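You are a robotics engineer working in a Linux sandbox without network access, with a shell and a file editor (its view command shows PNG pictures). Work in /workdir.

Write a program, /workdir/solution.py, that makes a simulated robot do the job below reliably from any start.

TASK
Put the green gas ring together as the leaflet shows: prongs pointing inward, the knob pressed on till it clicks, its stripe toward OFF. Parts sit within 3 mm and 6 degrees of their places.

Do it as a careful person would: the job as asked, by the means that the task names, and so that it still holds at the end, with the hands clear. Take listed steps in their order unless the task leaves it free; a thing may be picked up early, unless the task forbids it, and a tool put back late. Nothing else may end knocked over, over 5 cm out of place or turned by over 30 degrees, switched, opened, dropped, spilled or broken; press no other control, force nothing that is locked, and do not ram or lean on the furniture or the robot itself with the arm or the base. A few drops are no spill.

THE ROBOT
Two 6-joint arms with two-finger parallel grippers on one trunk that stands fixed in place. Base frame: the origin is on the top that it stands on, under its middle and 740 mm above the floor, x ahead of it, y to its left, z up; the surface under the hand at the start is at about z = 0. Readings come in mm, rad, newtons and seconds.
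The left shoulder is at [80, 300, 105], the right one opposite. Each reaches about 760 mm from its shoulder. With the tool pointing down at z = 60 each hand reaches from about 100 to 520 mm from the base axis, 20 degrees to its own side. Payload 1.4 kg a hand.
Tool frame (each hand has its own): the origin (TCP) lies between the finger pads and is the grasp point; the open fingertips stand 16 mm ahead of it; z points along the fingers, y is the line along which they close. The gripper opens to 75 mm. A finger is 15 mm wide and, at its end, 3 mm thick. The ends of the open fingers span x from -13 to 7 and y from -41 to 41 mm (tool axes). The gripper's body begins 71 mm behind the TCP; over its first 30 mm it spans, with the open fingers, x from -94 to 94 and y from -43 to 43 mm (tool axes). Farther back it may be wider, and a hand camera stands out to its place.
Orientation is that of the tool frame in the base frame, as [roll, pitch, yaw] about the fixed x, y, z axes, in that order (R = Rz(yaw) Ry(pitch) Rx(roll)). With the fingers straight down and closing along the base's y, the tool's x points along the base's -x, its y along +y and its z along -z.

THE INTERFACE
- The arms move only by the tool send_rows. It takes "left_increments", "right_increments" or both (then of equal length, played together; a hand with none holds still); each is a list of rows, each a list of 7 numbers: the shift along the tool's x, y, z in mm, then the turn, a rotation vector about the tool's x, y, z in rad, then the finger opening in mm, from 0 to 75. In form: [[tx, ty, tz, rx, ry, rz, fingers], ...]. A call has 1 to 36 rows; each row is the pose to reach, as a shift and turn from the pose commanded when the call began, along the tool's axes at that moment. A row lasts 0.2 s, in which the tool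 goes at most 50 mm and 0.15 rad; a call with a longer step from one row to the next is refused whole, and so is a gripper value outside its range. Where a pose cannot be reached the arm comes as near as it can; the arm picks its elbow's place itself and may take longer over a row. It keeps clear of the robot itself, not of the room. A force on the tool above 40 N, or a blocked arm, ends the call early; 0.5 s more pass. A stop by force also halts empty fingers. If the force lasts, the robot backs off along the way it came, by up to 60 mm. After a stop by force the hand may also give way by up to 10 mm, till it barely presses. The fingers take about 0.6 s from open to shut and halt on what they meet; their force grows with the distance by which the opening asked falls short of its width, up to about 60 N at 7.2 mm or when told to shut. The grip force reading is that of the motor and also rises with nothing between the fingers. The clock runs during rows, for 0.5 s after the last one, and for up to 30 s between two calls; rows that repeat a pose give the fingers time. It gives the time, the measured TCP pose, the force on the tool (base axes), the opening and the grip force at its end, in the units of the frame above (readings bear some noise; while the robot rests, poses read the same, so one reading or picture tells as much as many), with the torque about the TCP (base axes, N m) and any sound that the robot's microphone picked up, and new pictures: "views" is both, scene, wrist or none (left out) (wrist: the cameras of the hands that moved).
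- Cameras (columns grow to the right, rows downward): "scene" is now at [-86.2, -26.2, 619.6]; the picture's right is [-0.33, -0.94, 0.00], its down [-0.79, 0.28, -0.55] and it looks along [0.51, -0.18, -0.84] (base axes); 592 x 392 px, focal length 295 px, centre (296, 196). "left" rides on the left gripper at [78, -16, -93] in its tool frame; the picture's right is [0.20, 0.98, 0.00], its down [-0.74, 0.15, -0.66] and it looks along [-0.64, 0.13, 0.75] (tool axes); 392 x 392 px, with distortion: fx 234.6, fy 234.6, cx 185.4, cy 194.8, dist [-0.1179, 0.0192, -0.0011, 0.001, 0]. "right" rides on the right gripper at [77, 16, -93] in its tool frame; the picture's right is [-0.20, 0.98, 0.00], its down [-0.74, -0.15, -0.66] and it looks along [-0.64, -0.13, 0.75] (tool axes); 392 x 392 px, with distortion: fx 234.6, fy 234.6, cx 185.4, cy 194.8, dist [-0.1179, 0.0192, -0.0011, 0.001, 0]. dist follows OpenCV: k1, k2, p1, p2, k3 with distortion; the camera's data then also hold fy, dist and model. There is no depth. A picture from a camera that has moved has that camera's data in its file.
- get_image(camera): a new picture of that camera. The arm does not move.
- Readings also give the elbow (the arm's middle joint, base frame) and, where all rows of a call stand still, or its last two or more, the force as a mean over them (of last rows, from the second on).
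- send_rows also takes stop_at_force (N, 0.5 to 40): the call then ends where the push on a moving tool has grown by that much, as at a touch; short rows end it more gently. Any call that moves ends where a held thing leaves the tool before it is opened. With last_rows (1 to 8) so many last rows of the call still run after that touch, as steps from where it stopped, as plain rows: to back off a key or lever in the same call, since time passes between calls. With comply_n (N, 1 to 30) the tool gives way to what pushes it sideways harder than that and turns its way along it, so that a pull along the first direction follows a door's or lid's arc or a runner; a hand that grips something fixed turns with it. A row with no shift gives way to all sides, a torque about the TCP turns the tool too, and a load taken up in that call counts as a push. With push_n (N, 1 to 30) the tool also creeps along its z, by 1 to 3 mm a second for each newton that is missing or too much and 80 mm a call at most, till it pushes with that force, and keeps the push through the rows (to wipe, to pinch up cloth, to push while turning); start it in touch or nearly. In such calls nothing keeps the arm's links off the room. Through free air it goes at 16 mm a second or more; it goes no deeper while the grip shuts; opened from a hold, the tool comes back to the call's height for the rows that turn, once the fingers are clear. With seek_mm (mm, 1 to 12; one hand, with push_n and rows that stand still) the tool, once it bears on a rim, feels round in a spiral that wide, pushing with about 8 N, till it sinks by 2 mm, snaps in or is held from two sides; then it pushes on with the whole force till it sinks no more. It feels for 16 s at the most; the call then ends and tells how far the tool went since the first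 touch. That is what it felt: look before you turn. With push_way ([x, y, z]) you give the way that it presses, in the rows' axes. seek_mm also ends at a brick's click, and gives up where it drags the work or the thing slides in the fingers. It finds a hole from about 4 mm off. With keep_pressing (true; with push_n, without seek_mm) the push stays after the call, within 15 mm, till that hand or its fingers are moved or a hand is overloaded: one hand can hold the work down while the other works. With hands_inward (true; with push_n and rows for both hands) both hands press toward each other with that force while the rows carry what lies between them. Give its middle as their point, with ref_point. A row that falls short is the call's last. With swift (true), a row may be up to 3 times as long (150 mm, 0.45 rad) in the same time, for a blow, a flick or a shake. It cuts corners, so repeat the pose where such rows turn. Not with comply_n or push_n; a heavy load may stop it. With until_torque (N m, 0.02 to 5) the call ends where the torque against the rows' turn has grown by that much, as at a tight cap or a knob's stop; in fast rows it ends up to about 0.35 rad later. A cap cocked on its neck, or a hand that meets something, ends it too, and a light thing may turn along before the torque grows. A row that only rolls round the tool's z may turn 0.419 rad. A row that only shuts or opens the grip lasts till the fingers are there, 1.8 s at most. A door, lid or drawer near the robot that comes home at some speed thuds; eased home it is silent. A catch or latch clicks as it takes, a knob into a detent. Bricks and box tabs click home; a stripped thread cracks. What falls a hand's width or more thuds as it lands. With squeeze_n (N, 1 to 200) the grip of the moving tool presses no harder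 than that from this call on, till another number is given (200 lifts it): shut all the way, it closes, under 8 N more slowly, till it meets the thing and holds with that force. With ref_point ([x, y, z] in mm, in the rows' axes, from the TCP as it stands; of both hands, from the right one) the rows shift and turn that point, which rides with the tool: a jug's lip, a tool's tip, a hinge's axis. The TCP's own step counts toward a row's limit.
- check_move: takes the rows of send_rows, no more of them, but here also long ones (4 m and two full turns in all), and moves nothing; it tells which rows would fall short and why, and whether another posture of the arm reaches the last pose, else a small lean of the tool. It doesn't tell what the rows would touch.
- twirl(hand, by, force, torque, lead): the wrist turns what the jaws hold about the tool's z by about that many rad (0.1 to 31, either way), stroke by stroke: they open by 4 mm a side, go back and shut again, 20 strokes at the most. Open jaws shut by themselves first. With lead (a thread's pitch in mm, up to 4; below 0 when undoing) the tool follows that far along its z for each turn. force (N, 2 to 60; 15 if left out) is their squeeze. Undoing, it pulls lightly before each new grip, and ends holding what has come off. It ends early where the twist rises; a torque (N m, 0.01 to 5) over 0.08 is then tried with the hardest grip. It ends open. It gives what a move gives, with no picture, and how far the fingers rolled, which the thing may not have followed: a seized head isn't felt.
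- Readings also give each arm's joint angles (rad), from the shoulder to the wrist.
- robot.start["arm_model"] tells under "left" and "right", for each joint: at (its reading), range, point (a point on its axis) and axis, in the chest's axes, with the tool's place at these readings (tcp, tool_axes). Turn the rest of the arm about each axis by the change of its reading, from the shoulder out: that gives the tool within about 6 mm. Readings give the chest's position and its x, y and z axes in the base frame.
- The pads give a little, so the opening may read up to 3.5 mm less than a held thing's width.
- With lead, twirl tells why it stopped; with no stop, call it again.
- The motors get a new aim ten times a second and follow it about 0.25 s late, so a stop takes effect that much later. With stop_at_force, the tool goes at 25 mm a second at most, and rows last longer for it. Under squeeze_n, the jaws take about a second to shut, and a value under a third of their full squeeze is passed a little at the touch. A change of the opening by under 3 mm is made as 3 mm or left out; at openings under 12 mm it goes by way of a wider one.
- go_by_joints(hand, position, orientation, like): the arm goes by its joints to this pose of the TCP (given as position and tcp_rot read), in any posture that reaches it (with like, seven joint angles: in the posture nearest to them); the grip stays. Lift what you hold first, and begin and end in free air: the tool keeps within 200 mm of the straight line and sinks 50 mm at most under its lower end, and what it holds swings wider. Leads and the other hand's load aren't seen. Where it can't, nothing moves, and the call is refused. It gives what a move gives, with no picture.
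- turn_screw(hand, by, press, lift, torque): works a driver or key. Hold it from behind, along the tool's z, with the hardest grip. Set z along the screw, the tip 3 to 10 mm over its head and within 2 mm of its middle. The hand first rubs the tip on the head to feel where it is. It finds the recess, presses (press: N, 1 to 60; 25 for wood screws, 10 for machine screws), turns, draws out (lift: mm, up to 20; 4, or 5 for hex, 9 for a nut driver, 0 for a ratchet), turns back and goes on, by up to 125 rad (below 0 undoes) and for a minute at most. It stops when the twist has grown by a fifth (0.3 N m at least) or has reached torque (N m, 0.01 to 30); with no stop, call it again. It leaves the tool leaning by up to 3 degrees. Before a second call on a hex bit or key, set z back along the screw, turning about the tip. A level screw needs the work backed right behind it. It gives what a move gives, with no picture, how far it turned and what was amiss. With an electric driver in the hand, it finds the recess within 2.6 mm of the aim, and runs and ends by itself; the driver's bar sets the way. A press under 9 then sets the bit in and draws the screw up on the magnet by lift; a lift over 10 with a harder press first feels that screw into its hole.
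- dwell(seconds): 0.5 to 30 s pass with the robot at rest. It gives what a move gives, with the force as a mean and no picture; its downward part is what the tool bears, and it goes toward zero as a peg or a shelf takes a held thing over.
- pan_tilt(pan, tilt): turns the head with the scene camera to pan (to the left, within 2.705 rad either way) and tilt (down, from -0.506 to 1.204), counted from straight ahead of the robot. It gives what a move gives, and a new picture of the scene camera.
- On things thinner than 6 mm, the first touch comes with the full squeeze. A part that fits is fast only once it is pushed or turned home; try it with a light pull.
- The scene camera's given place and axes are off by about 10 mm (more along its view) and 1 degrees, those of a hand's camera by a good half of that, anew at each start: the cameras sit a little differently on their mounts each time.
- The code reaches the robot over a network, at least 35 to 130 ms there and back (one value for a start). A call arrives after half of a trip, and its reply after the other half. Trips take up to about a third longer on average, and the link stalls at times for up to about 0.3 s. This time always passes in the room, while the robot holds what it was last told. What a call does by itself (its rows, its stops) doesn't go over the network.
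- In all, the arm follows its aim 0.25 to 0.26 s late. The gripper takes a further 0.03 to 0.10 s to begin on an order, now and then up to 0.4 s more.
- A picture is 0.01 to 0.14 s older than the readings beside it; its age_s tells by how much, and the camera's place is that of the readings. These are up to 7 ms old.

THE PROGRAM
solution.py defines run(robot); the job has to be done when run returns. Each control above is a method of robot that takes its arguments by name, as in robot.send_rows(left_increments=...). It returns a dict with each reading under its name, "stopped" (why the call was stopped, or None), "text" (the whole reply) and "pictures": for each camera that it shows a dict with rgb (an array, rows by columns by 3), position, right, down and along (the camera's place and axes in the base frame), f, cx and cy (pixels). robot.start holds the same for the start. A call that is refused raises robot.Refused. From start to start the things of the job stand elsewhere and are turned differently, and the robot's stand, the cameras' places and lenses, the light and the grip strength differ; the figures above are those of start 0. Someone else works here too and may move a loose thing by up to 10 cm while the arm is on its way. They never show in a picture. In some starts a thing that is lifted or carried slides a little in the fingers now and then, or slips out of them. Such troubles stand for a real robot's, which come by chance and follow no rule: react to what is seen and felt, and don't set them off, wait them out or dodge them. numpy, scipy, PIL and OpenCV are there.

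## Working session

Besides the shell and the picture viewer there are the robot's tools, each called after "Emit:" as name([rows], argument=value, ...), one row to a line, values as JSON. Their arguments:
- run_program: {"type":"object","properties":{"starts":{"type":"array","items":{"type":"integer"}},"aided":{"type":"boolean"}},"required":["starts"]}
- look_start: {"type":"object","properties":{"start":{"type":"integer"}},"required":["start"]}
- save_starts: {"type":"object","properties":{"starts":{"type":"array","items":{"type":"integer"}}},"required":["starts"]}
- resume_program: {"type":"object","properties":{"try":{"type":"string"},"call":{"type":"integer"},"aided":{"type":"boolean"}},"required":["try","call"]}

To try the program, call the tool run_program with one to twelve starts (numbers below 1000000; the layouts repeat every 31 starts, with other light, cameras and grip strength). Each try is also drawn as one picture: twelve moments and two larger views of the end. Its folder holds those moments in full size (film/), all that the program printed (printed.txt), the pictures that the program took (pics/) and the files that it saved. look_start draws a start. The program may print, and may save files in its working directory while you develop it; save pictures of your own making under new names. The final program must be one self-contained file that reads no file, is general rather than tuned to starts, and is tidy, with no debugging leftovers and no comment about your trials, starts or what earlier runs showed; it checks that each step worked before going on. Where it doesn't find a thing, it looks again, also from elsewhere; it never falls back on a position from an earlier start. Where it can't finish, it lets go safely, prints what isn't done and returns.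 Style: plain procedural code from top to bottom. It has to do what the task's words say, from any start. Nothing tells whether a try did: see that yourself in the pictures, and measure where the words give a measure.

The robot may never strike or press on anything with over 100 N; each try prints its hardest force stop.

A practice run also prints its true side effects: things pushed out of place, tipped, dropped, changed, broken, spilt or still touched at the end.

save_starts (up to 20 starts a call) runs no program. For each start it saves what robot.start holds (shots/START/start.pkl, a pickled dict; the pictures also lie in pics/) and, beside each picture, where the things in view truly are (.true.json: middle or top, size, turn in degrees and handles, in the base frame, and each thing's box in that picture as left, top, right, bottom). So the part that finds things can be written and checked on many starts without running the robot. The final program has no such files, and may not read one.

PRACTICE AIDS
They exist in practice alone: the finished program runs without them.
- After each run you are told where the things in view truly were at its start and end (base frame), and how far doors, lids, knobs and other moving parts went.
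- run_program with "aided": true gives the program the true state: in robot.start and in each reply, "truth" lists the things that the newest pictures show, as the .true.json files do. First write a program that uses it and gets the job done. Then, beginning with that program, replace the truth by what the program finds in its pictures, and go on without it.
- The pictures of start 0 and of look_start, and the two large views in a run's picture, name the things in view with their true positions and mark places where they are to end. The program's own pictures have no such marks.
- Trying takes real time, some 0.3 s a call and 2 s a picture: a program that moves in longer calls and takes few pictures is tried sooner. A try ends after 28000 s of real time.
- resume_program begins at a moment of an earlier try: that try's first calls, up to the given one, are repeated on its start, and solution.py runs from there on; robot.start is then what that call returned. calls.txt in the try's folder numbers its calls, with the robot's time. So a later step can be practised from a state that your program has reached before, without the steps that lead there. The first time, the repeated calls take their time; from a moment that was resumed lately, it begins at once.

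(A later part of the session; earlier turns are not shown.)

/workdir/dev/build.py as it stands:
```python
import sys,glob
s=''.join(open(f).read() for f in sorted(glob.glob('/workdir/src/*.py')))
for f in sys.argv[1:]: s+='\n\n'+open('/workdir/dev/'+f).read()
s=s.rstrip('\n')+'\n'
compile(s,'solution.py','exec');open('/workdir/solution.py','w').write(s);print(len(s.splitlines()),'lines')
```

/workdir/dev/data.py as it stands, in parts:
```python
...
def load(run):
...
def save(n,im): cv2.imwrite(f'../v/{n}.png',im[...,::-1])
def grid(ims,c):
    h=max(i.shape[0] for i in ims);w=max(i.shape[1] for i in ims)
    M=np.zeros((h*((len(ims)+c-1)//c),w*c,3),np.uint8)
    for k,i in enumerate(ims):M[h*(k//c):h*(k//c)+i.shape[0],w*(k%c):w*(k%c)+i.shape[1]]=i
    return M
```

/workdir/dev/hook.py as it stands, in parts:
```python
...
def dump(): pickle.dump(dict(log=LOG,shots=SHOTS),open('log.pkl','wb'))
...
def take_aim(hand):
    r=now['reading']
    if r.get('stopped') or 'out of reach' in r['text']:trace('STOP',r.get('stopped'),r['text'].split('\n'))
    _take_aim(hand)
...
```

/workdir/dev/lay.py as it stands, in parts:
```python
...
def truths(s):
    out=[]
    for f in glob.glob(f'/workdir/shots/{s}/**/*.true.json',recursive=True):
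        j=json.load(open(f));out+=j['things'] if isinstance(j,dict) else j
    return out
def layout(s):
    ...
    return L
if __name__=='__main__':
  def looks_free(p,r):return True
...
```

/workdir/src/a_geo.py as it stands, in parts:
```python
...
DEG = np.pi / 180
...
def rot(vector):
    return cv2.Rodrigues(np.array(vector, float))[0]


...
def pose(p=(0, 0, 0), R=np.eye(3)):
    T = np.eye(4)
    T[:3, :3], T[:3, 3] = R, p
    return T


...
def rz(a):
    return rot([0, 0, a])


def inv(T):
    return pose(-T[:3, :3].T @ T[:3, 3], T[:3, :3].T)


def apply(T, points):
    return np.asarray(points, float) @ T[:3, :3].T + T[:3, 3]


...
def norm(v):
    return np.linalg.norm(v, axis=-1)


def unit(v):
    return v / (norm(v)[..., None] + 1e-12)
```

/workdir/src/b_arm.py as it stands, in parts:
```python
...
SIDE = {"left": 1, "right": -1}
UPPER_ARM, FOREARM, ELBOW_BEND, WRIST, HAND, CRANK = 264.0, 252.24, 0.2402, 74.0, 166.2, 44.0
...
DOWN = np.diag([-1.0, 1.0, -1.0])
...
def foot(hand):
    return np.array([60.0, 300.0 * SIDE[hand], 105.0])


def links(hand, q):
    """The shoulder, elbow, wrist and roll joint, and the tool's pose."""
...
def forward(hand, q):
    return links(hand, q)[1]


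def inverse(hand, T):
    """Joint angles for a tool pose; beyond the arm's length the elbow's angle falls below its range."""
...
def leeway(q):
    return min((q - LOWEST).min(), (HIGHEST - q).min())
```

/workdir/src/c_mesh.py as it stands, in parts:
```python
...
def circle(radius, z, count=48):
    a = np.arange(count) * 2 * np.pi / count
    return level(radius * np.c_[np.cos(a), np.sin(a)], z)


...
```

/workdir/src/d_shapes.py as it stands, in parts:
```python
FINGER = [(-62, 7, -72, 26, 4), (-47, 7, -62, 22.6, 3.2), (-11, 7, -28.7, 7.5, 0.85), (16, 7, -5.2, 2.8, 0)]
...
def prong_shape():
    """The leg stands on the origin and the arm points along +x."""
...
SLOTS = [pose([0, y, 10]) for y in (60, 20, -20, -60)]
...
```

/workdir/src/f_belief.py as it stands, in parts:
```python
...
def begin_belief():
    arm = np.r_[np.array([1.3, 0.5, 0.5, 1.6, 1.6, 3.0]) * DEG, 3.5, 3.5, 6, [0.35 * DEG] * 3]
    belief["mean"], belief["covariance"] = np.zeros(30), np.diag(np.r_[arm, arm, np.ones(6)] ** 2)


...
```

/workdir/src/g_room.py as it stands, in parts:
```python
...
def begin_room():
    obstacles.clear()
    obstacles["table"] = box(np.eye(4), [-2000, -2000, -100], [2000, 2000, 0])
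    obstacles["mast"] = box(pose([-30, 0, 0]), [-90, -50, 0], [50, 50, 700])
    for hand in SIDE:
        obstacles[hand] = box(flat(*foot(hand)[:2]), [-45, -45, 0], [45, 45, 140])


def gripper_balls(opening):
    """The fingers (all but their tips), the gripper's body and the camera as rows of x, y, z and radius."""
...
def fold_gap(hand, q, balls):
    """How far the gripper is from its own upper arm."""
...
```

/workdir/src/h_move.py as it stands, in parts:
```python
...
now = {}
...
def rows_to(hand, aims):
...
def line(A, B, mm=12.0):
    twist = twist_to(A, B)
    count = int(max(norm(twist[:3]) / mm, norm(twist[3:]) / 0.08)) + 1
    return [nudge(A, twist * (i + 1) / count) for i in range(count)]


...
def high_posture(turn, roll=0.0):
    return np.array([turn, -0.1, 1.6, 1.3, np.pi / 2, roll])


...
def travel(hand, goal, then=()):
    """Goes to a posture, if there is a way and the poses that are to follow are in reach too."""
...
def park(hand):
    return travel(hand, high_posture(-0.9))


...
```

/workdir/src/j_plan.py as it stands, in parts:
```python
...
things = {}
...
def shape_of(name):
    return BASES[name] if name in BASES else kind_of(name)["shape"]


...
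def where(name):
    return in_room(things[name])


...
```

View /workdir/v/a.png

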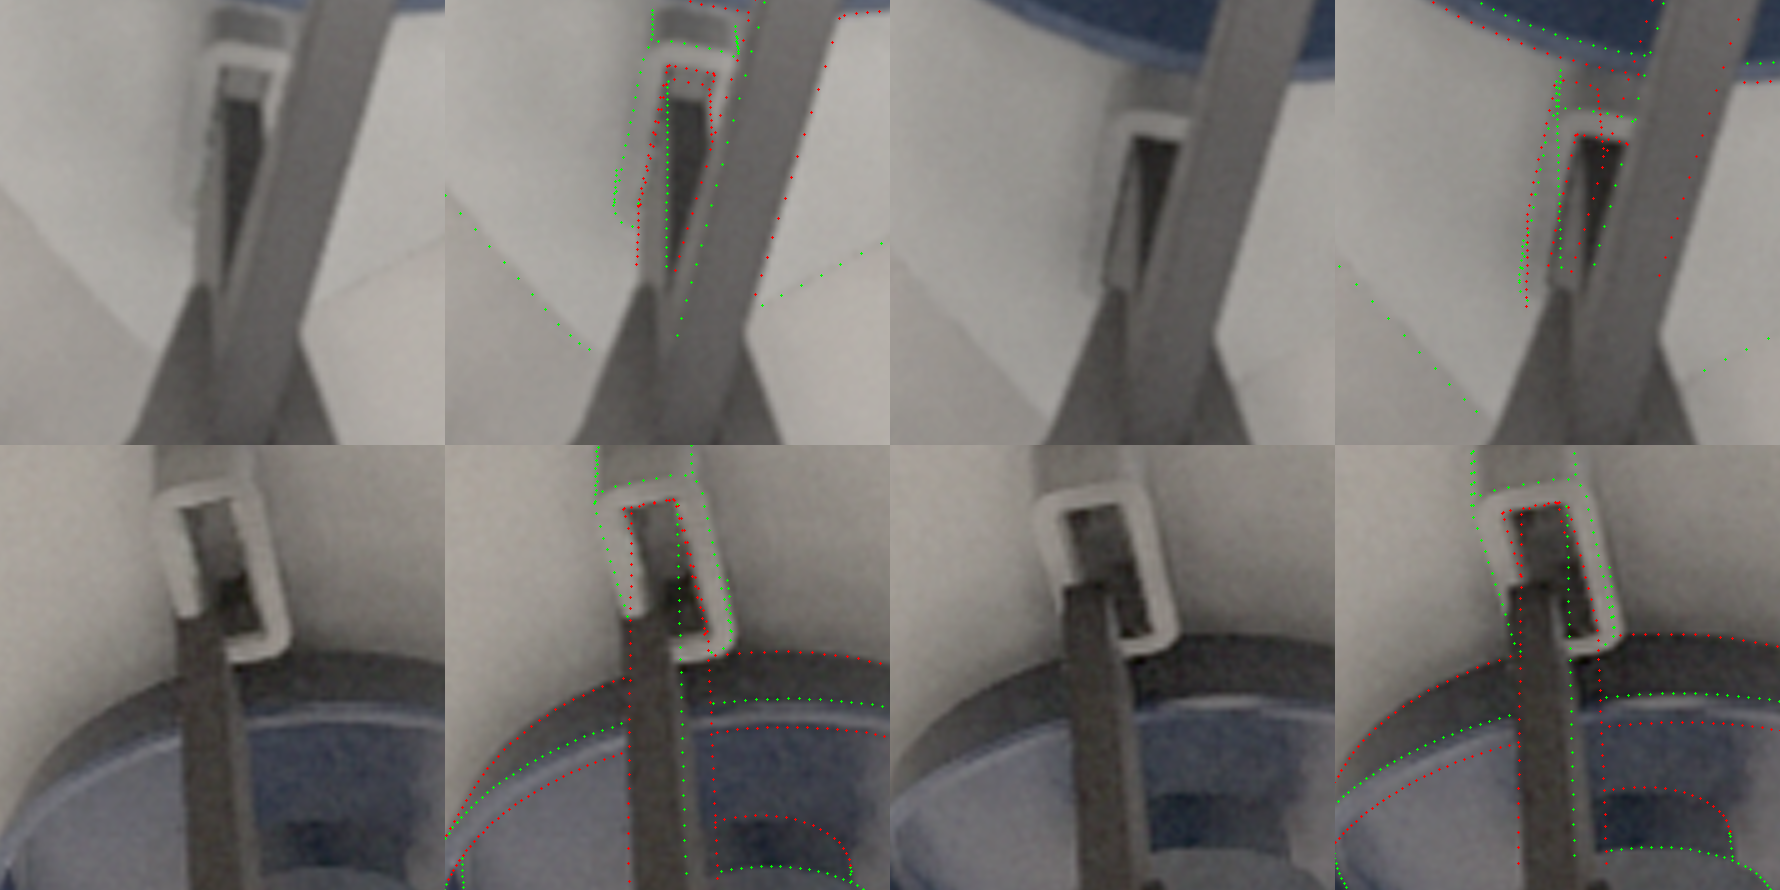

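```bash
cd /workdir/dev; python3 - <<'E'
from lay import *
for s in (0,5):
    seen=set()
    for t in truths(s):
        k=(t['name'],tuple(t['centre']))
        if k in seen or not any(w in t['name'] for w in ('prong','knob','rack','burner','ring','dish')):continue
        seen.add(k);print({a:b for a,b in t.items() if a!='box'})
    L=layout(s)
    print([apply(inv(L['rack']),k[1]).round(1).tolist() for k in seen if 'prong' in k[0]])
E
ls /workdir/runs/013_start13 /workdir/runs/013_start13/film; head -c 600 /workdir/runs/013_start13/calls.txt
```

```text
{'name': 'gas ring body', 'centre': [309.0, -187.0, 37.0], 'size': [206.0, 270.0, 74.0], 'yaw': -96.0, 'tilt': 0, 'foot_top_z': [0.0, 74.0]}
{'name': 'enamel drip dish', 'centre': [394.0, 136.0, 10.0], 'size': [132.0, 132.0, 19.0], 'yaw': -27.0, 'tilt': 0, 'foot_top_z': [0.0, 19.0]}
{'name': 'burner head', 'centre': [80.0, -64.0, 16.0], 'size': [54.0, 54.0, 31.0], 'yaw': 1.0, 'tilt': 0, 'foot_top_z': [0.0, 31.0]}
{'name': 'brass flame ring', 'centre': [250.0, 65.0, 7.0], 'size': [54.0, 54.0, 14.0], 'yaw': -77.0, 'tilt': 0, 'foot_top_z': [0.0, 14.0]}
{'name': 'burner cap', 'centre': [49.0, -499.0, 8.0], 'size': [57.0, 57.0, 17.0], 'yaw': -176.0, 'tilt': 0, 'foot_top_z': [0.0, 17.0]}
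{'name': 'iron pot prong', 'centre': [347.0, -394.0, 44.0], 'size': [62.0, 6.0, 68.0], 'yaw': 154.0, 'tilt': 0, 'foot_top_z': [10.0, 78.0]}
{'name': 'iron pot prong', 'centre': [329.0, -430.0, 44.0], 'size': [62.0, 6.0, 68.0], 'yaw': 154.0, 'tilt': 0, 'foot_top_z': [10.0, 78.0]}
{'name': 'iron pot prong', 'centre': [312.0, -466.0, 44.0], 'size': [62.0, 6.0, 68.0], 'yaw': 154.0, 'tilt': 0, 'foot_top_z': [10.0, 78.0]}
{'name': 'iron pot prong', 'centre': [294.0, -502.0, 44.0], 'size': [62.0, 6.0, 68.0], 'yaw': 154.0, 'tilt': 0, 'foot_top_z': [10.0, 78.0]}
{'name': 'gas ring knob', 'centre': [428.0, -455.0, 14.0], 'size': [34.0, 34.0, 27.0], 'yaw': -112.0, 'tilt': 0, 'foot_top_z': [0.0, 27.0]}
{'name': 'support rack', 'centre': [303.0, -439.0, 12.0], 'size': [155.0, 68.0, 24.0], 'yaw': -116.0, 'tilt': 0, 'foot_top_z': [0.0, 24.0]}
[[19.8, 59.7, 44.0], [19.5, -60.6, 44.0], [19.4, 19.5, 44.0], [19.9, -20.3, 44.0]]
{'name': 'gas ring body', 'centre': [274.0, 442.0, 37.0], 'size': [206.0, 270.0, 74.0], 'yaw': -93.0, 'tilt': 0, 'foot_top_z': [0.0, 74.0]}
{'name': 'enamel drip dish', 'centre': [427.0, 685.0, 10.0], 'size': [132.0, 132.0, 19.0], 'yaw': -173.0, 'tilt': 0, 'foot_top_z': [0.0, 19.0]}
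{'name': 'burner head', 'centre': [113.0, 646.0, 16.0], 'size': [54.0, 54.0, 31.0], 'yaw': 26.0, 'tilt': 0, 'foot_top_z': [0.0, 31.0]}
{'name': 'brass flame ring', 'centre': [222.0, 712.0, 7.0], 'size': [54.0, 54.0, 14.0], 'yaw': 52.0, 'tilt': 0, 'foot_top_z': [0.0, 14.0]}
{'name': 'burner cap', 'centre': [123.0, 169.0, 8.0], 'size': [57.0, 57.0, 17.0], 'yaw': -111.0, 'tilt': 0, 'foot_top_z': [0.0, 17.0]}
{'name': 'iron pot prong', 'centre': [362.0, 236.0, 44.0], 'size': [62.0, 6.0, 68.0], 'yaw': 171.0, 'tilt': 0, 'foot_top_z': [10.0, 78.0]}
{'name': 'iron pot prong', 'centre': [356.0, 197.0, 44.0], 'size': [62.0, 6.0, 68.0], 'yaw': 171.0, 'tilt': 0, 'foot_top_z': [10.0, 78.0]}
{'name': 'iron pot prong', 'centre': [350.0, 157.0, 44.0], 'size': [62.0, 6.0, 68.0], 'yaw': 171.0, 'tilt': 0, 'foot_top_z': [10.0, 78.0]}
{'name': 'iron pot prong', 'centre': [344.0, 117.0, 44.0], 'size': [62.0, 6.0, 68.0], 'yaw': 171.0, 'tilt': 0, 'foot_top_z': [10.0, 78.0]}
{'name': 'gas ring knob', 'centre': [210.0, 210.0, 14.0], 'size': [34.0, 34.0, 27.0], 'yaw': 116.0, 'tilt': 0, 'foot_top_z': [0.0, 27.0]}
{'name': 'support rack', 'centre': [334.0, 180.0, 12.0], 'size': [155.0, 68.0, 24.0], 'yaw': -99.0, 'tilt': 0, 'foot_top_z': [0.0, 24.0]}
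[[19.1, 20.2, 44.0], [18.9, 59.7, 44.0], [19.7, -60.7, 44.0], [19.4, -20.2, 44.0]]
/workdir/runs/013_start13:
calls.txt
film
film.png
log.pkl
pics
printed.txt
solution.py
trace.txt

/workdir/runs/013_start13/film:
00_0s.png
01_25s.png
02_52s.png
03_79s.png
04_121s.png
05_154s.png
06_198s.png
07_249s.png
08_319s.png
09_415s.png
10_514s.png
11_616s.png
1 0.8 s go_by_joints
2 0.8 s check_move
3 4.2 s send_rows
4 5.0 s go_by_joints
5 5.1 s check_move
6 8.2 s send_rows
7 10.2 s send_rows
8 10.3 s get_image
9 12.2 s send_rows
10 12.3 s get_image
11 12.6 s check_move
12 16.6 s send_rows
13 16.6 s get_image
14 17.0 s check_move
15 20.2 s send_rows
16 20.3 s get_image
17 20.5 s check_move
18 24.5 s send_rows
19 27.5 s send_rows
20 27.5 s get_image
21 27.8 s check_move
22 31.9 s send_rows
23 35.2 s send_rows
24 37.0 s send_rows
25 37.1 s get_image
26 39.1 s send_rows
27 39.1 s get_image
28 39.4 s check_move
29 43.8 s send_rows
30 47.5 s send_rows
31
```

```bash
cd /workdir/dev; export OMP_NUM_THREADS=1 OPENBLAS_NUM_THREADS=1; cat > /tmp/a.py <<'E'
import sys;sys.path.insert(0,'/workdir/dev')
from lay import *
W=520;ims=[]
for s in (3,4,12,16,17,18,24,25,26,0,8,30):
    L=layout(s);im=np.full((400,W,3),255,np.uint8)
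    P=lambda p:(int(W/2-p[1]/3.4),int(330-p[0]/3.0*3/3.4))
    for h in SIDE:
        cv2.circle(im,P(foot(h)),12,(0,0,0),-1);cv2.circle(im,P(foot(h)),int(500/3.4),(200,200,200),1)
    def dr(shape,T,c):
        for p in apply(T,shape['edges'][:,:3]):cv2.circle(im,P(p),0,c,-1)
    for n,T in L.items():
        if n=='leaflet':cv2.line(im,P(apply(T,[0,-210,0])),P(apply(T,[0,210,0])),(255,0,255),2);continue
        dr(shape_of(n),T,dict(stove=(0,150,0),rack=(200,150,50),ring=(220,180,0),dish=(0,0,255),head=(150,150,150)).get(n,(0,0,0)))
        if n=='knob':cv2.line(im,P(T[:3,3]),P(apply(T,[50,0,0])),(255,0,0),2)
        if n=='rack':
            for S in SLOTS:dr(prong_shape(),T@S,(0,0,0))
    cv2.putText(im,str(s),(5,20),0,.7,(0,0,0),2);ims.append(im)
save('a',grid(ims,4))
E
python3 /tmp/a.py
```

```text
(no output)
```

View /workdir/v/a.png

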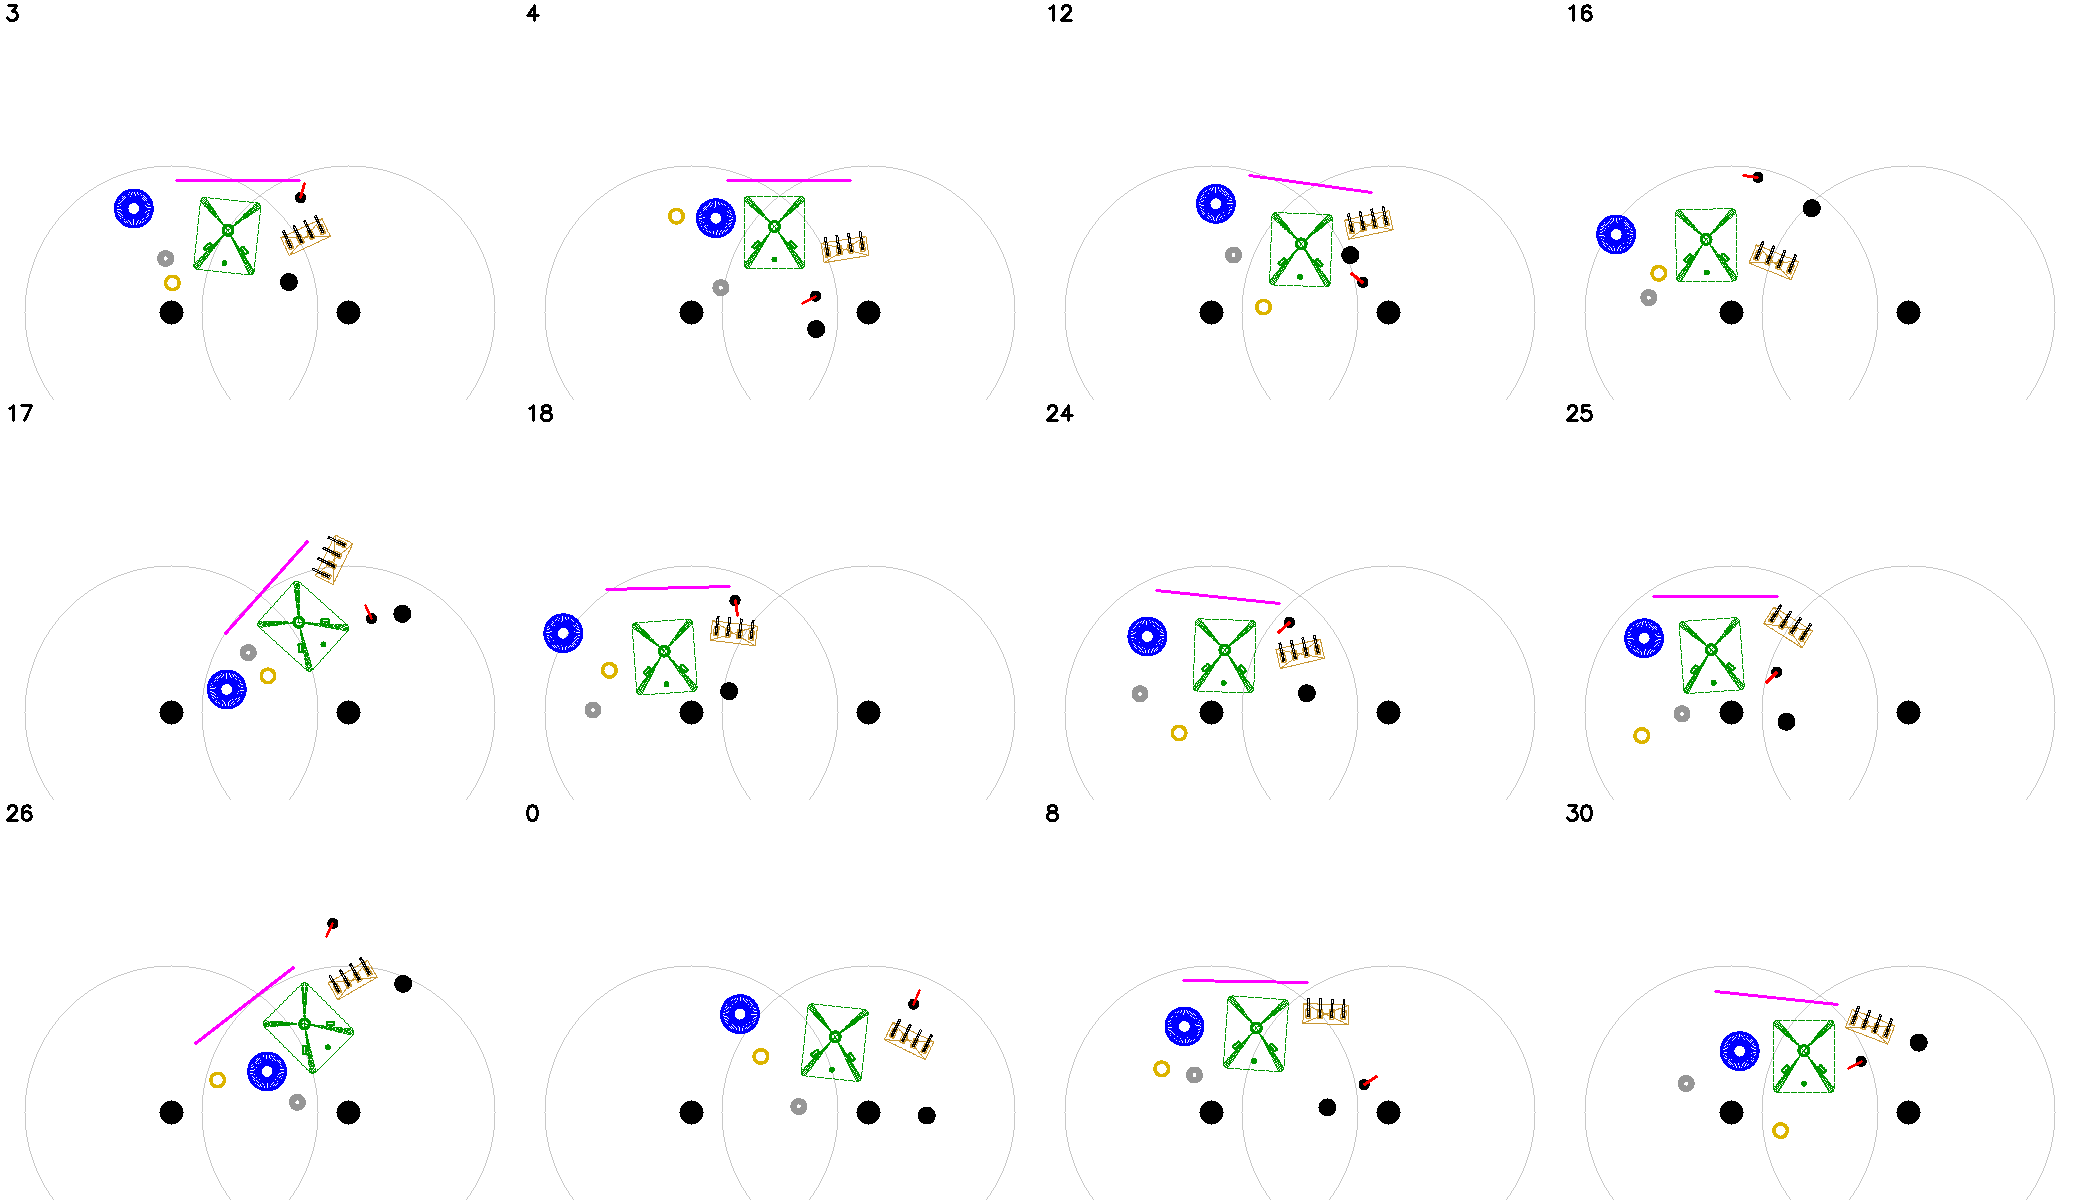

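```bash
cd /workdir; cat > dev/t3.py <<'E'
def run(robot):
    now.update(robot=robot,reading=robot.start,aim={},opening={h:75. for h in SIDE},held={},sag={h:np.zeros(6) for h in SIDE})
    begin_belief();begin_room();things.clear()
    for h in SIDE: take_aim(h);park(h)
    h='left';travel(h,high_posture(0.0))
    rng=np.random.default_rng(1);out=[]
    q0=inverse(h,now['aim'][h])
    while len(out)<500:
        b=rng.uniform(-1.9,1.9);z=rng.choice([12,20,30,75,100,120])+rng.uniform(-3,3)
        R=rz(b)@rot([rng.normal(0,.25),rng.uniform(-.7,.6),0])@rz(rng.uniform(-2,2))@DOWN
        Ts=[pose(foot(h)*[1,1,0]+[r*np.cos(b),r*np.sin(b),z],R) for r in np.linspace(300,68,30)]
        qs=[inverse(h,T) for T in Ts]
        k=[i for i,q in enumerate(qs) if leeway(q)>.02]
        if len(k)<6 or k[-1]-k[0]+1!=len(k):continue
        aims=[forward(h,q) for q in np.linspace(q0,qs[k[0]],7)[1:]]+[Ts[i] for i in k]
        now['opening'][h]=float(rng.choice([0,30,75]))
        try:t=robot.check_move(**rows_to(h,aims))['text']
        except robot.Refused as e:t=str(e)
        out.append(dict(q=[inverse(h,T) for T in aims],text=t,opening=now['opening'][h]))
    pickle.dump(out,open('map.pkl','wb'))
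E
python3 dev/build.py hook.py t3.py
```

```text
1166 lines
```

Emit:
run_program(starts=[13])

```text
start 13: the program ran to its end; ended at 51 s after 508 calls; force stops 0; side effects: none; picture: runs/014_start13/film.png
truly, at the start (base frame, mm): gas ring body middle [337.0, 111.0, 37.0], turned -84.0 degrees; enamel drip dish middle [382.0, 331.0, 10.0], turned -106.0 degrees; burner head middle [242.0, 337.0, 16.0], turned 88.0 degrees; brass flame ring middle [125.0, 427.0, 7.0], turned 58.0 degrees; burner cap middle [121.0, -52.0, 8.0], turned 27.0 degrees; iron pot prong middle [351.0, -60.0, 44.0], turned -163.0 degrees; iron pot prong middle [362.0, -98.0, 44.0], turned -163.0 degrees; iron pot prong middle [374.0, -137.0, 44.0], turned -163.0 degrees; iron pot prong middle [385.0, -175.0, 44.0], turned -163.0 degrees; gas ring knob middle [227.0, -225.0, 14.0], turned -107.0 degrees; wooden plunger middle [370.0, -385.0, 29.0], turned -90.0 degrees; drain plate middle [275.0, -385.0, 6.0], turned -90.0 degrees; support rack middle [349.0, -123.0, 12.0], turned -73.0 degrees; rubber buffer middle [197.0, -355.0, 8.0], turned 90.0 degrees; leaflet middle [616.0, 85.0, 133.0], turned -90.0 degrees; press bar middle [380.0, -585.0, 7.0], turned -90.0 degrees
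truly, at the end (base frame, mm): gas ring body middle [337.0, 111.0, 37.0], turned -84.0 degrees; enamel drip dish middle [382.0, 331.0, 10.0], turned -106.0 degrees; burner head middle [242.0, 337.0, 16.0], turned 88.0 degrees; burner cap middle [121.0, -52.0, 8.0], turned 27.0 degrees; iron pot prong middle [351.0, -60.0, 44.0], turned -163.0 degrees; iron pot prong middle [362.0, -98.0, 44.0], turned -163.0 degrees; iron pot prong middle [374.0, -137.0, 44.0], turned -163.0 degrees; iron pot prong middle [385.0, -175.0, 44.0], turned -163.0 degrees; gas ring knob middle [227.0, -225.0, 14.0], turned -107.0 degrees; tofu press base middle [255.0, -585.0, 67.0], turned -90.0 degrees; rubber buffer middle [197.0, -420.0, 8.0], turned 90.0 degrees; drain plate middle [275.0, -385.0, 6.0], turned -90.0 degrees; press bar middle [380.0, -585.0, 7.0], turned -90.0 degrees; rubber buffer middle [197.0, -355.0, 8.0], turned 90.0 degrees; wooden plunger middle [370.0, -385.0, 29.0], turned -90.0 degrees; long side board middle [335.0, -752.0, 40.0], turned -180.0 degrees
```

```bash
cd /workdir/dev; python3 - <<'E'
import pickle,collections,re
M=pickle.load(open('/workdir/runs/014_start13/map.pkl','rb'))
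c=collections.Counter(re.sub(r'[-\d.]+','N',m['text'])[:150] for m in M)
for k,v in c.most_common(8):print(v,k)
for m in M[:4]:print(len(m['q']),m['text'][:700]);print()
E
```

```text
39 left hand would fall short: row N, N, N, N, N, N (row N: the arm would meet the robot's body; short by N mm and N rad; no clear posture reaches the la
35 left hand would fall short: row N, N, N, N, N, N, N, N (row N: the arm would meet the robot's body; short by N mm and N rad; no clear posture reaches 
34 left hand would fall short: row N, N, N, N, N, N, N (row N: the arm would meet the robot's body; short by N mm and N rad; no clear posture reaches the
30 left hand would fall short: row N, N, N, N, N, N, N, N, N, N (row N: the arm would meet the robot's body; short by N mm and N rad; no clear posture re
30 left hand would fall short: row N, N, N, N (row N: the arm would meet the robot's body; short by N mm and N rad; no clear posture reaches the last pos
29 left hand would fall short: row N, N, N, N, N, N, N, N, N (row N: the arm would meet the robot's body; short by N mm and N rad; no clear posture reach
28 left hand would fall short: row N, N, N (row N: the arm would meet the robot's body; short by N mm and N rad; no clear posture reaches the last pose f
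27 left hand would fall short: row N, N, N, N, N, N, N, N, N, N, N, N, N, N, N, N, N, N, N, N, N, N, N, N, N, N, N, N, N, N, N (row N: the arm would meet
36 left hand would fall short: row 27, 28, 29, 30, 31, 32, 33, 34, 35, 36 (row 27: the arm would meet the robot's body; short by 11.0 mm and 0.0 rad; no clear posture reaches the last pose from here)

36 left hand would fall short: row 31, 32, 33, 34, 35, 36 (row 31: the arm would meet the robot's body; short by 9.0 mm and 0.0 rad; no clear posture reaches the last pose from here)

36 left hand would fall short: row 20, 21, 22, 23, 24, 25, 26, 27, 28, 29, 30, 31, 32, 33, 34, 35, 36 (row 20: the arm would meet the robot's body; short by 10.0 mm and 0.0 rad; no clear posture reaches the last pose from here)

36 left hand would fall short: row 28, 29, 30, 31, 32, 33, 34, 35, 36 (row 28: the arm would meet the robot's body; short by 9.0 mm and 0.0 rad; no clear posture reaches the last pose from here)
```

```bash
cd /workdir/dev; export OMP_NUM_THREADS=1 OPENBLAS_NUM_THREADS=1; cat > sc1.py <<'E'
from v0 import *
import re,collections
M=pickle.load(open('/workdir/runs/014_start13/map.pkl','rb'))
B=[];OK=[];c=collections.Counter()
for m in M:
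    t=m['text'];g=re.search(r'\(row (\d+): ([^;]*);',t)
    if not g: OK+=m['q'][6:];c['ok']+=1;continue
    k=int(g[1])-1;c[g[2][:40]+('early' if k<7 else '')]+=1
    if k<7 or 'body' not in g[2]:continue
    B.append((m['q'][k-1],m['q'][k],m['opening']));OK+=m['q'][6:k]
if __name__=='__main__':
  print(c)
  begin_belief()
  import matplotlib;matplotlib.use('Agg');import matplotlib.pyplot as plt
  f,a=plt.subplots(2,3,figsize=(18,10));a=a.ravel()
  Q=np.array([(x+y)/2 for x,y,_ in B]);T=np.array([forward('left',q) for q in Q])
  r=norm((T[:,:3,3]-foot('left'))[:,:2]);tilt=np.pi-Q[:,1:4].sum(1)+0
  fg=np.array([fold_gap('left',q,gripper_balls(40)) for q in Q])
  a[0].scatter(tilt/DEG,r,c=T[:,2,3]);a[0].set_title('r vs tilt, z')
  a[1].scatter(tilt/DEG,r,c=abs(Q[:,5]));a[1].set_title('r vs tilt, roll')
  a[2].scatter(Q[:,2],Q[:,3],c=abs(Q[:,5]));a[2].set_title('q4 vs q3')
  a[3].scatter(Q[:,5],fg,c=T[:,2,3]);a[3].set_title('fold gap vs roll')
  a[4].scatter(Q[:,0],fg,c=T[:,2,3]);a[4].set_title('fold vs q1')
  a[5].scatter(Q[:,1],fg,c=T[:,2,3]);a[5].set_title('fold vs q2')
  plt.savefig('/workdir/v/a.png',dpi=80)
E
python3 sc1.py
```

```text
Counter({"the arm would meet the robot's body": 414, "the arm would meet the robot's bodyearly": 60, 'ok': 26})Traceback (most recent call last):
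  File "/workdir/dev/sc1.py", line 14, in <module>
    import matplotlib;matplotlib.use('Agg');import matplotlib.pyplot as plt
    ^^^^^^^^^^^^^^^^^
ModuleNotFoundError: No module named 'matplotlib'
```

```bash
cd /workdir/dev; export OMP_NUM_THREADS=1 OPENBLAS_NUM_THREADS=1; cat >> v0.py <<'E'
def scatter(x,y,c=None,title='',W=520,H=400):
    x,y=np.asarray(x,float),np.asarray(y,float);im=np.full((H,W,3),255,np.uint8)
    c=np.zeros(len(x)) if c is None else np.asarray(c,float)
    col=cv2.applyColorMap((255*(c-c.min())/(np.ptp(c)+1e-9)).astype(np.uint8)[:,None],cv2.COLORMAP_JET)[:,0,::-1]
    X=lambda v:int(50+(W-60)*(v-x.min())/(np.ptp(x)+1e-9));Y=lambda v:int(H-25-(H-50)*(v-y.min())/(np.ptp(y)+1e-9))
    for k in np.linspace(0,1,6):
        u,v=x.min()+k*np.ptp(x),y.min()+k*np.ptp(y)
        cv2.line(im,(X(u),25),(X(u),H-25),(225,)*3);cv2.line(im,(50,Y(v)),(W-10,Y(v)),(225,)*3)
        cv2.putText(im,'%.3g'%u,(X(u)-25,H-8),0,.4,(0,0,0));cv2.putText(im,'%.3g'%v,(2,Y(v)),0,.4,(0,0,0))
    for a,b,k in zip(x,y,col):cv2.circle(im,(X(a),Y(b)),2,tuple(map(int,k)),-1)
    cv2.putText(im,title+' c %.3g..%.3g'%(c.min(),c.max()),(50,15),0,.5,(0,0,0));return im
E
python3 - <<'E'
from sc1 import *
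begin_belief()
Q=np.array([(x+y)/2 for x,y,_ in B]);T=np.array([forward('left',q) for q in Q]);O=np.array([b[2] for b in B])
r=norm((T[:,:3,3]-foot('left'))[:,:2]);tilt=np.pi-Q[:,1:4].sum(1)
fg=np.array([fold_gap('left',q,gripper_balls(40)) for q in Q]);z=T[:,2,3]
save('a',grid([scatter(tilt/DEG,r,z,'r vs tilt, z'),scatter(tilt/DEG,r,abs(Q[:,5]),'r vs tilt, roll'),scatter(Q[:,2],Q[:,3],abs(Q[:,5]),'q4 vs q3, roll'),scatter(Q[:,5],fg,z,'fold vs roll,z'),scatter(Q[:,0],fg,z,'fold vs q1'),scatter(Q[:,1],fg,O,'fold vs q2, opening')],3))
E
```

```text
(no output)
```

View /workdir/v/a.png

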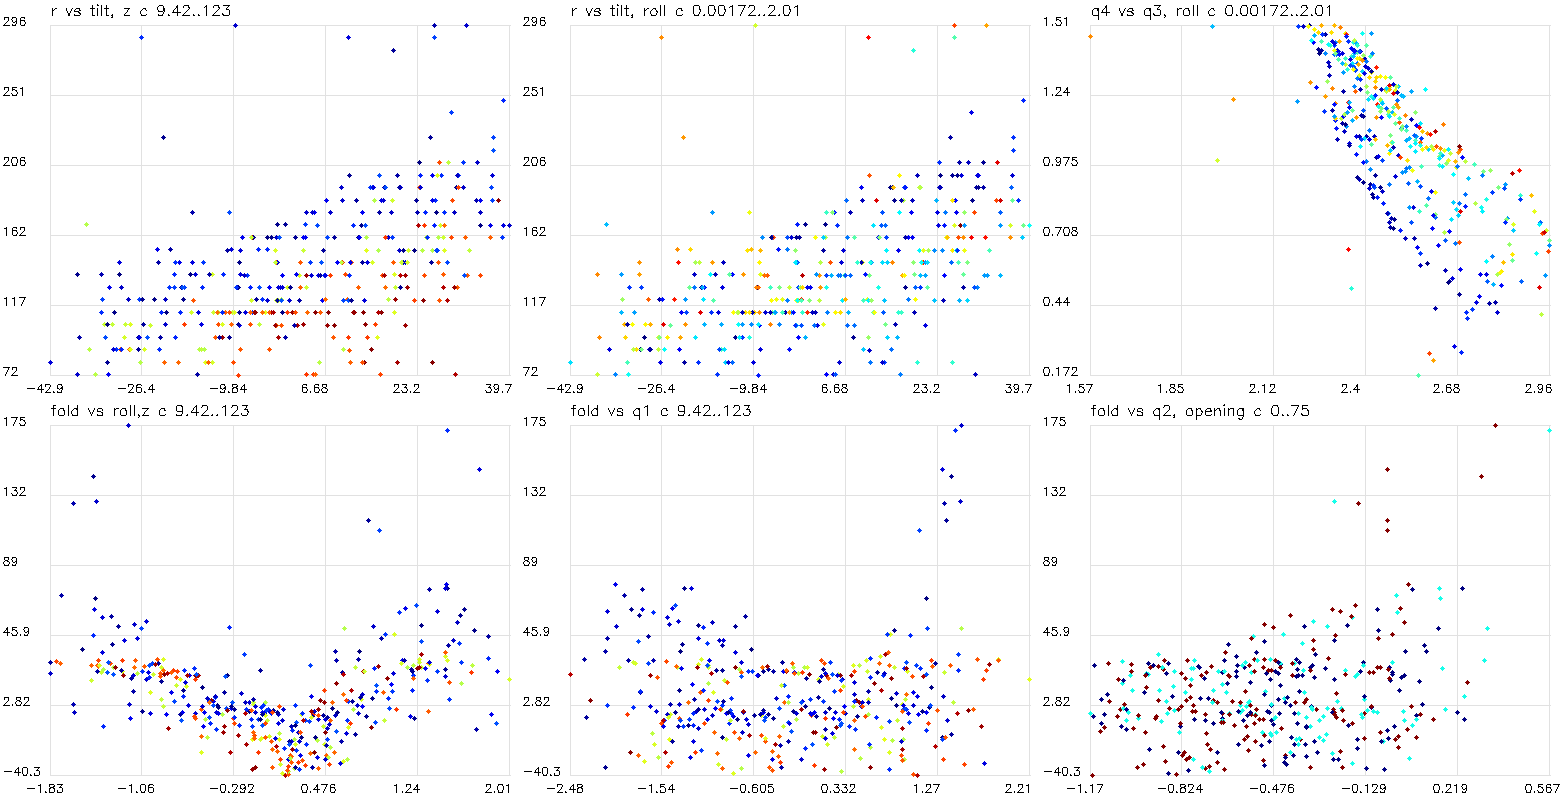

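```bash
cd /workdir/dev; export OMP_NUM_THREADS=1 OPENBLAS_NUM_THREADS=1; cat > sc2.py <<'E'
from sc1 import *
from scipy.optimize import least_squares
begin_belief()
def pre(Q):
    L=[links('left',q) for q in Q]
    return np.array([l[0] for l in L]),np.array([l[1] for l in L])
Qb=np.array([(x+y)/2 for x,y,_ in B]);Pb=pre(Qb)
keep=norm((Pb[1][:,:3,3]-foot('left'))[:,:2])<222
Qb=Qb[keep];Pb=pre(Qb);Qo=np.array(OK[::5]);Po=pre(Qo)
def parts(p,P):
    J,T=P;b=p[8:].reshape(-1,4)
    X=np.einsum('nij,kj->nki',T[:,:3,:3],b[:,:3])+T[:,None,:3,3]
    al=unit(J[:,1]-J[:,0]);D=X-J[:,None,0];t=np.clip((D*al[:,None]).sum(-1),0,264)
    g1=norm(D-t[...,None]*al[:,None])-p[0]
    F=X-foot('left')*[1,1,0]
    o=np.abs(F-[p[1],0,0])-p[2:5]
    g2=norm(np.maximum(o,0))+np.minimum(o.max(-1),0)
    o=np.stack([norm(F[...,:2])-p[5],F[...,2]-p[6]],-1)
    g3=norm(np.maximum(o,0))+np.minimum(o.max(-1),0)
    return np.stack([g1,g2,g3],-1)-b[:,3:4]
def gap(p,P):return parts(p,P).min((1,2))
best=None
for seed in range(6):
    rng=np.random.default_rng(seed)
    p0=np.r_[35,0,40,90,40,45,140,0,np.array([(80,0,-88,25),(-80,0,-88,25),(40,35,-88,15),(40,-35,-88,15),(-40,35,-88,15),(-40,-35,-88,15),(75,-16,-105,25),(-44,0,-130,40),(0,35,0,8),(0,-35,0,8),(-44,0,-180,35)]).ravel()].astype(float)
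    def res(p):return np.r_[gap(p,Pb),np.minimum(gap(p,Po)+2,0)*.7,(p-p0)*.08]
    r=least_squares(res,p0+rng.normal(0,8,len(p0))*(seed>0),loss='soft_l1',f_scale=4,max_nfev=40)
    g=gap(r.x,Pb);print(seed,'%.0f'%r.cost,np.percentile(g,[1,5,25,50,75,95,99]).round(1),flush=True)
    if best is None or r.cost<best.cost:best=r
p=best.x;print(p[:8].round(0));W=parts(p,Pb).reshape(len(Qb),-1).argmin(1)
for k,b in enumerate(p[8:].reshape(-1,4)):print(b.round(0),[(W==3*k+j).sum() for j in range(3)])
np.save('/tmp/p.npy',p)
E
time python3 sc2.py
```

```text
0 2219 [-12.1  -5.9  -2.1   0.1   2.1   6.   10.4]
1 2186 [-11.3  -6.3  -2.2  -0.    2.4   5.5  10.8]
2 2496 [-12.   -6.8  -2.3   0.1   2.6   6.1   9.7]
3 2482 [-11.   -6.5  -2.4  -0.1   2.7   6.4   9.8]
4 2301 [-11.6  -6.3  -2.1   0.    2.3   6.3   9.5]
5 2644 [-11.4  -7.6  -2.4  -0.    2.9   6.6  10.4]
[ 40.   2.  30.  95.  62.  39. 148.   0.]
[  87.  -22. -117.   16.] [np.int64(90), np.int64(4), np.int64(4)]
[-71. -35. -66.  35.] [np.int64(0), np.int64(5), np.int64(0)]
[  0.  52. -63.  18.] [np.int64(31), np.int64(6), np.int64(12)]
[  5. -59. -63.  10.] [np.int64(26), np.int64(13), np.int64(2)]
[-33.  28. -65.  43.] [np.int64(20), np.int64(18), np.int64(1)]
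[-42. -59. -65.  13.] [np.int64(14), np.int64(2), np.int64(0)]
[  68.  -11. -120.   21.] [np.int64(27), np.int64(2), np.int64(0)]
[ -66.   -3. -153.   35.] [np.int64(2), np.int64(0), np.int64(0)]
[-2. 40. -2. 16.] [np.int64(38), np.int64(33), np.int64(1)]
[ -6. -37. -18.  22.] [np.int64(23), np.int64(21), np.int64(1)]
[ -34.   19. -207.   32.] [np.int64(0), np.int64(0), np.int64(6)]
real	1m45.391s
user	1m34.978s
sys	0m10.345s
```

```bash
cd /workdir; sed -i "s/h='left';travel(h,high_posture(0.0))/h='left';travel(h,high_posture(0.0));set_fingers(h,24)/; s/now\['opening'\]\[h\]=float(rng.choice(\[0,30,75\]))/rng.choice([0,30,75])/; s/len(out)<500/len(out)<300/" dev/t3.py; python3 dev/build.py hook.py t3.py
```

```text
1166 lines
```

Emit:
run_program(starts=[13])

```text
start 13: the program ran to its end; ended at 36 s after 309 calls; force stops 0; side effects: none; picture: runs/015_start13/film.png
truly, at the start (base frame, mm): gas ring body middle [337.0, 111.0, 37.0], turned -84.0 degrees; enamel drip dish middle [382.0, 331.0, 10.0], turned -106.0 degrees; burner head middle [242.0, 337.0, 16.0], turned 88.0 degrees; brass flame ring middle [125.0, 427.0, 7.0], turned 58.0 degrees; burner cap middle [121.0, -52.0, 8.0], turned 27.0 degrees; iron pot prong middle [351.0, -60.0, 44.0], turned -163.0 degrees; iron pot prong middle [362.0, -98.0, 44.0], turned -163.0 degrees; iron pot prong middle [374.0, -137.0, 44.0], turned -163.0 degrees; iron pot prong middle [385.0, -175.0, 44.0], turned -163.0 degrees; gas ring knob middle [227.0, -225.0, 14.0], turned -107.0 degrees; wooden plunger middle [370.0, -385.0, 29.0], turned -90.0 degrees; drain plate middle [275.0, -385.0, 6.0], turned -90.0 degrees; support rack middle [349.0, -123.0, 12.0], turned -73.0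 degrees; rubber buffer middle [197.0, -355.0, 8.0], turned 90.0 degrees; leaflet middle [616.0, 85.0, 133.0], turned -90.0 degrees; press bar middle [380.0, -585.0, 7.0], turned -90.0 degrees
truly, at the end (base frame, mm): gas ring body middle [337.0, 111.0, 37.0], turned -84.0 degrees; enamel drip dish middle [382.0, 331.0, 10.0], turned -106.0 degrees; burner head middle [242.0, 337.0, 16.0], turned 88.0 degrees; burner cap middle [121.0, -52.0, 8.0], turned 27.0 degrees; iron pot prong middle [351.0, -60.0, 44.0], turned -163.0 degrees; iron pot prong middle [362.0, -98.0, 44.0], turned -163.0 degrees; iron pot prong middle [374.0, -137.0, 44.0], turned -163.0 degrees; iron pot prong middle [385.0, -175.0, 44.0], turned -163.0 degrees; gas ring knob middle [227.0, -225.0, 14.0], turned -107.0 degrees; tofu press base middle [255.0, -585.0, 67.0], turned -90.0 degrees; rubber buffer middle [197.0, -420.0, 8.0], turned 90.0 degrees; drain plate middle [275.0, -385.0, 6.0], turned -90.0 degrees; press bar middle [380.0, -585.0, 7.0], turned -90.0 degrees; rubber buffer middle [197.0, -355.0, 8.0], turned 90.0 degrees; wooden plunger middle [370.0, -385.0, 29.0], turned -90.0 degrees; long side board middle [335.0, -752.0, 40.0], turned -180.0 degrees
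```

```bash
cd /workdir/dev; python3 - <<'E'
import pickle,re,collections
A=pickle.load(open('/workdir/runs/014_start13/map.pkl','rb'));B=pickle.load(open('/workdir/runs/015_start13/map.pkl','rb'))
f=lambda m:int((re.search(r'\(row (\d+)',m['text']) or [0,99])[1])
print(collections.Counter(f(b)-f(a) for a,b in zip(A,B)))
E
```

```text
Counter({0: 149, 3: 46, 2: 30, 1: 21, 4: 15, 68: 12, -1: 5, 67: 4, -2: 3, 8: 2, 5: 2, 74: 1, 13: 1, 81: 1, 69: 1, 15: 1, 75: 1, 79: 1, 17: 1, 19: 1, 71: 1, 65: 1})
```

```bash
cd /workdir/dev; export OMP_NUM_THREADS=1 OPENBLAS_NUM_THREADS=1; cat > sc2.py <<'E'
from v0 import *
import re
from scipy.optimize import least_squares
B=[];OK=[]
for run,op in (('014',75),('015',24)):
    for m in pickle.load(open(f'/workdir/runs/{run}_start13/map.pkl','rb')):
        g=re.search(r'\(row (\d+): ([^;]*);',m['text'])
        if not g: OK+=[(q,op) for q in m['q'][6:]];continue
        k=int(g[1])-1
        if k<7:continue
        q=(m['q'][k-1]+m['q'][k])/2
        if norm((forward('left',q)[:3,3]-foot('left'))[:2])<222:B.append((q,op))
        OK+=[(q,op) for q in m['q'][6:k]]
def pre(Q):
    L=[links('left',q) for q,_ in Q]
    return np.array([l[0] for l in L]),np.array([l[1] for l in L]),np.array([o for _,o in Q])
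Pb=pre(B);Po=pre(OK[::12])
def balls(p,op):
    b=[(x,y,z,2) for x in np.linspace(-92,92,5) for y in np.linspace(-p[15],p[15],3) for z in (-73,-101)]
    b+=[tuple(p[7:11]),tuple(p[11:15]),(-CRANK,0,-125,p[16])]
    for z,front,back,outer,_ in FINGER:
        for s in (-1,1):
            b+=[(front,s*(op/2+outer),z,0),((front+back)/2,s*(op+outer)/2,z,2),(back,s*(op/2+3),z,2)]
    return np.array(b)
def parts(p,P):
    J,T,O=P;b=np.where((O>50)[:,None,None],balls(p,75),balls(p,24))
    X=b[...,:3]@T[:,:3,:3].transpose(0,2,1)+T[:,None,:3,3]
    al=unit(J[:,1]-J[:,0]);D=X-J[:,None,0];t=np.clip((D*al[:,None]).sum(-1),0,264)
    g1=norm(D-t[...,None]*al[:,None])-p[0]
    F=X-foot('left')*[1,1,0]
    o=np.abs(F-[p[1],0,0])-p[2:5]
    g2=norm(np.maximum(o,0))+np.minimum(o.max(-1),0)
    o=np.abs(F)-p[[5,5,6]]
    g3=norm(np.maximum(o,0))+np.minimum(o.max(-1),0)
    return np.stack([g1,g2,g3],-1)-b[...,3:4]
def gap(p,P):return parts(p,P).min((1,2))
for seed in range(3):
    rng=np.random.default_rng(seed)
    p0=np.array([45,0,45,110,70,45,150,87,-22,-117,14,68,-11,-120,18,35,40.])
    def res(p):return np.r_[gap(p,Pb),np.minimum(gap(p,Po)+2,0)*.7,(p-p0)*.1]
    r=least_squares(res,p0+rng.normal(0,6,len(p0))*(seed>0),loss='soft_l1',f_scale=4,max_nfev=30)
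    g=gap(r.x,Pb);print(seed,'%.0f'%r.cost,np.percentile(g,[1,5,25,50,75,95,99]).round(1),r.x.round(0),np.bincount(parts(r.x,Pb).min(1).argmin(1)),flush=True)
E
time python3 sc2.py
```

```text
0 9038 [-16.8 -12.5  -4.9  -0.    4.6  12.4  18.8] [  25.    2.   39.  103.   56.   51.  143.  109.  -26. -101.    0.   85.  -26. -115.    6.   -0.   41.] [ 32 160 440]
1 7596 [-16.1  -9.6  -3.2  -0.5   4.2  13.2  20.1] [  26.   37.    2.  184.   95.   50.  142.  120.  -22. -115.   -7.   99.  -45. -111.   -9.   -0.   31.] [ 32 232 368]
2 9381 [-17.6 -13.1  -4.9  -0.1   4.9  13.   16.9] [  27.    4.   31.  100.   78.   50.  144.  105.  -32. -117.   -1.  246.  -10. -156.  -28.   -0.   45.] [ 30 217 385]
real	0m40.198s
user	0m32.069s
sys	0m8.054s
```

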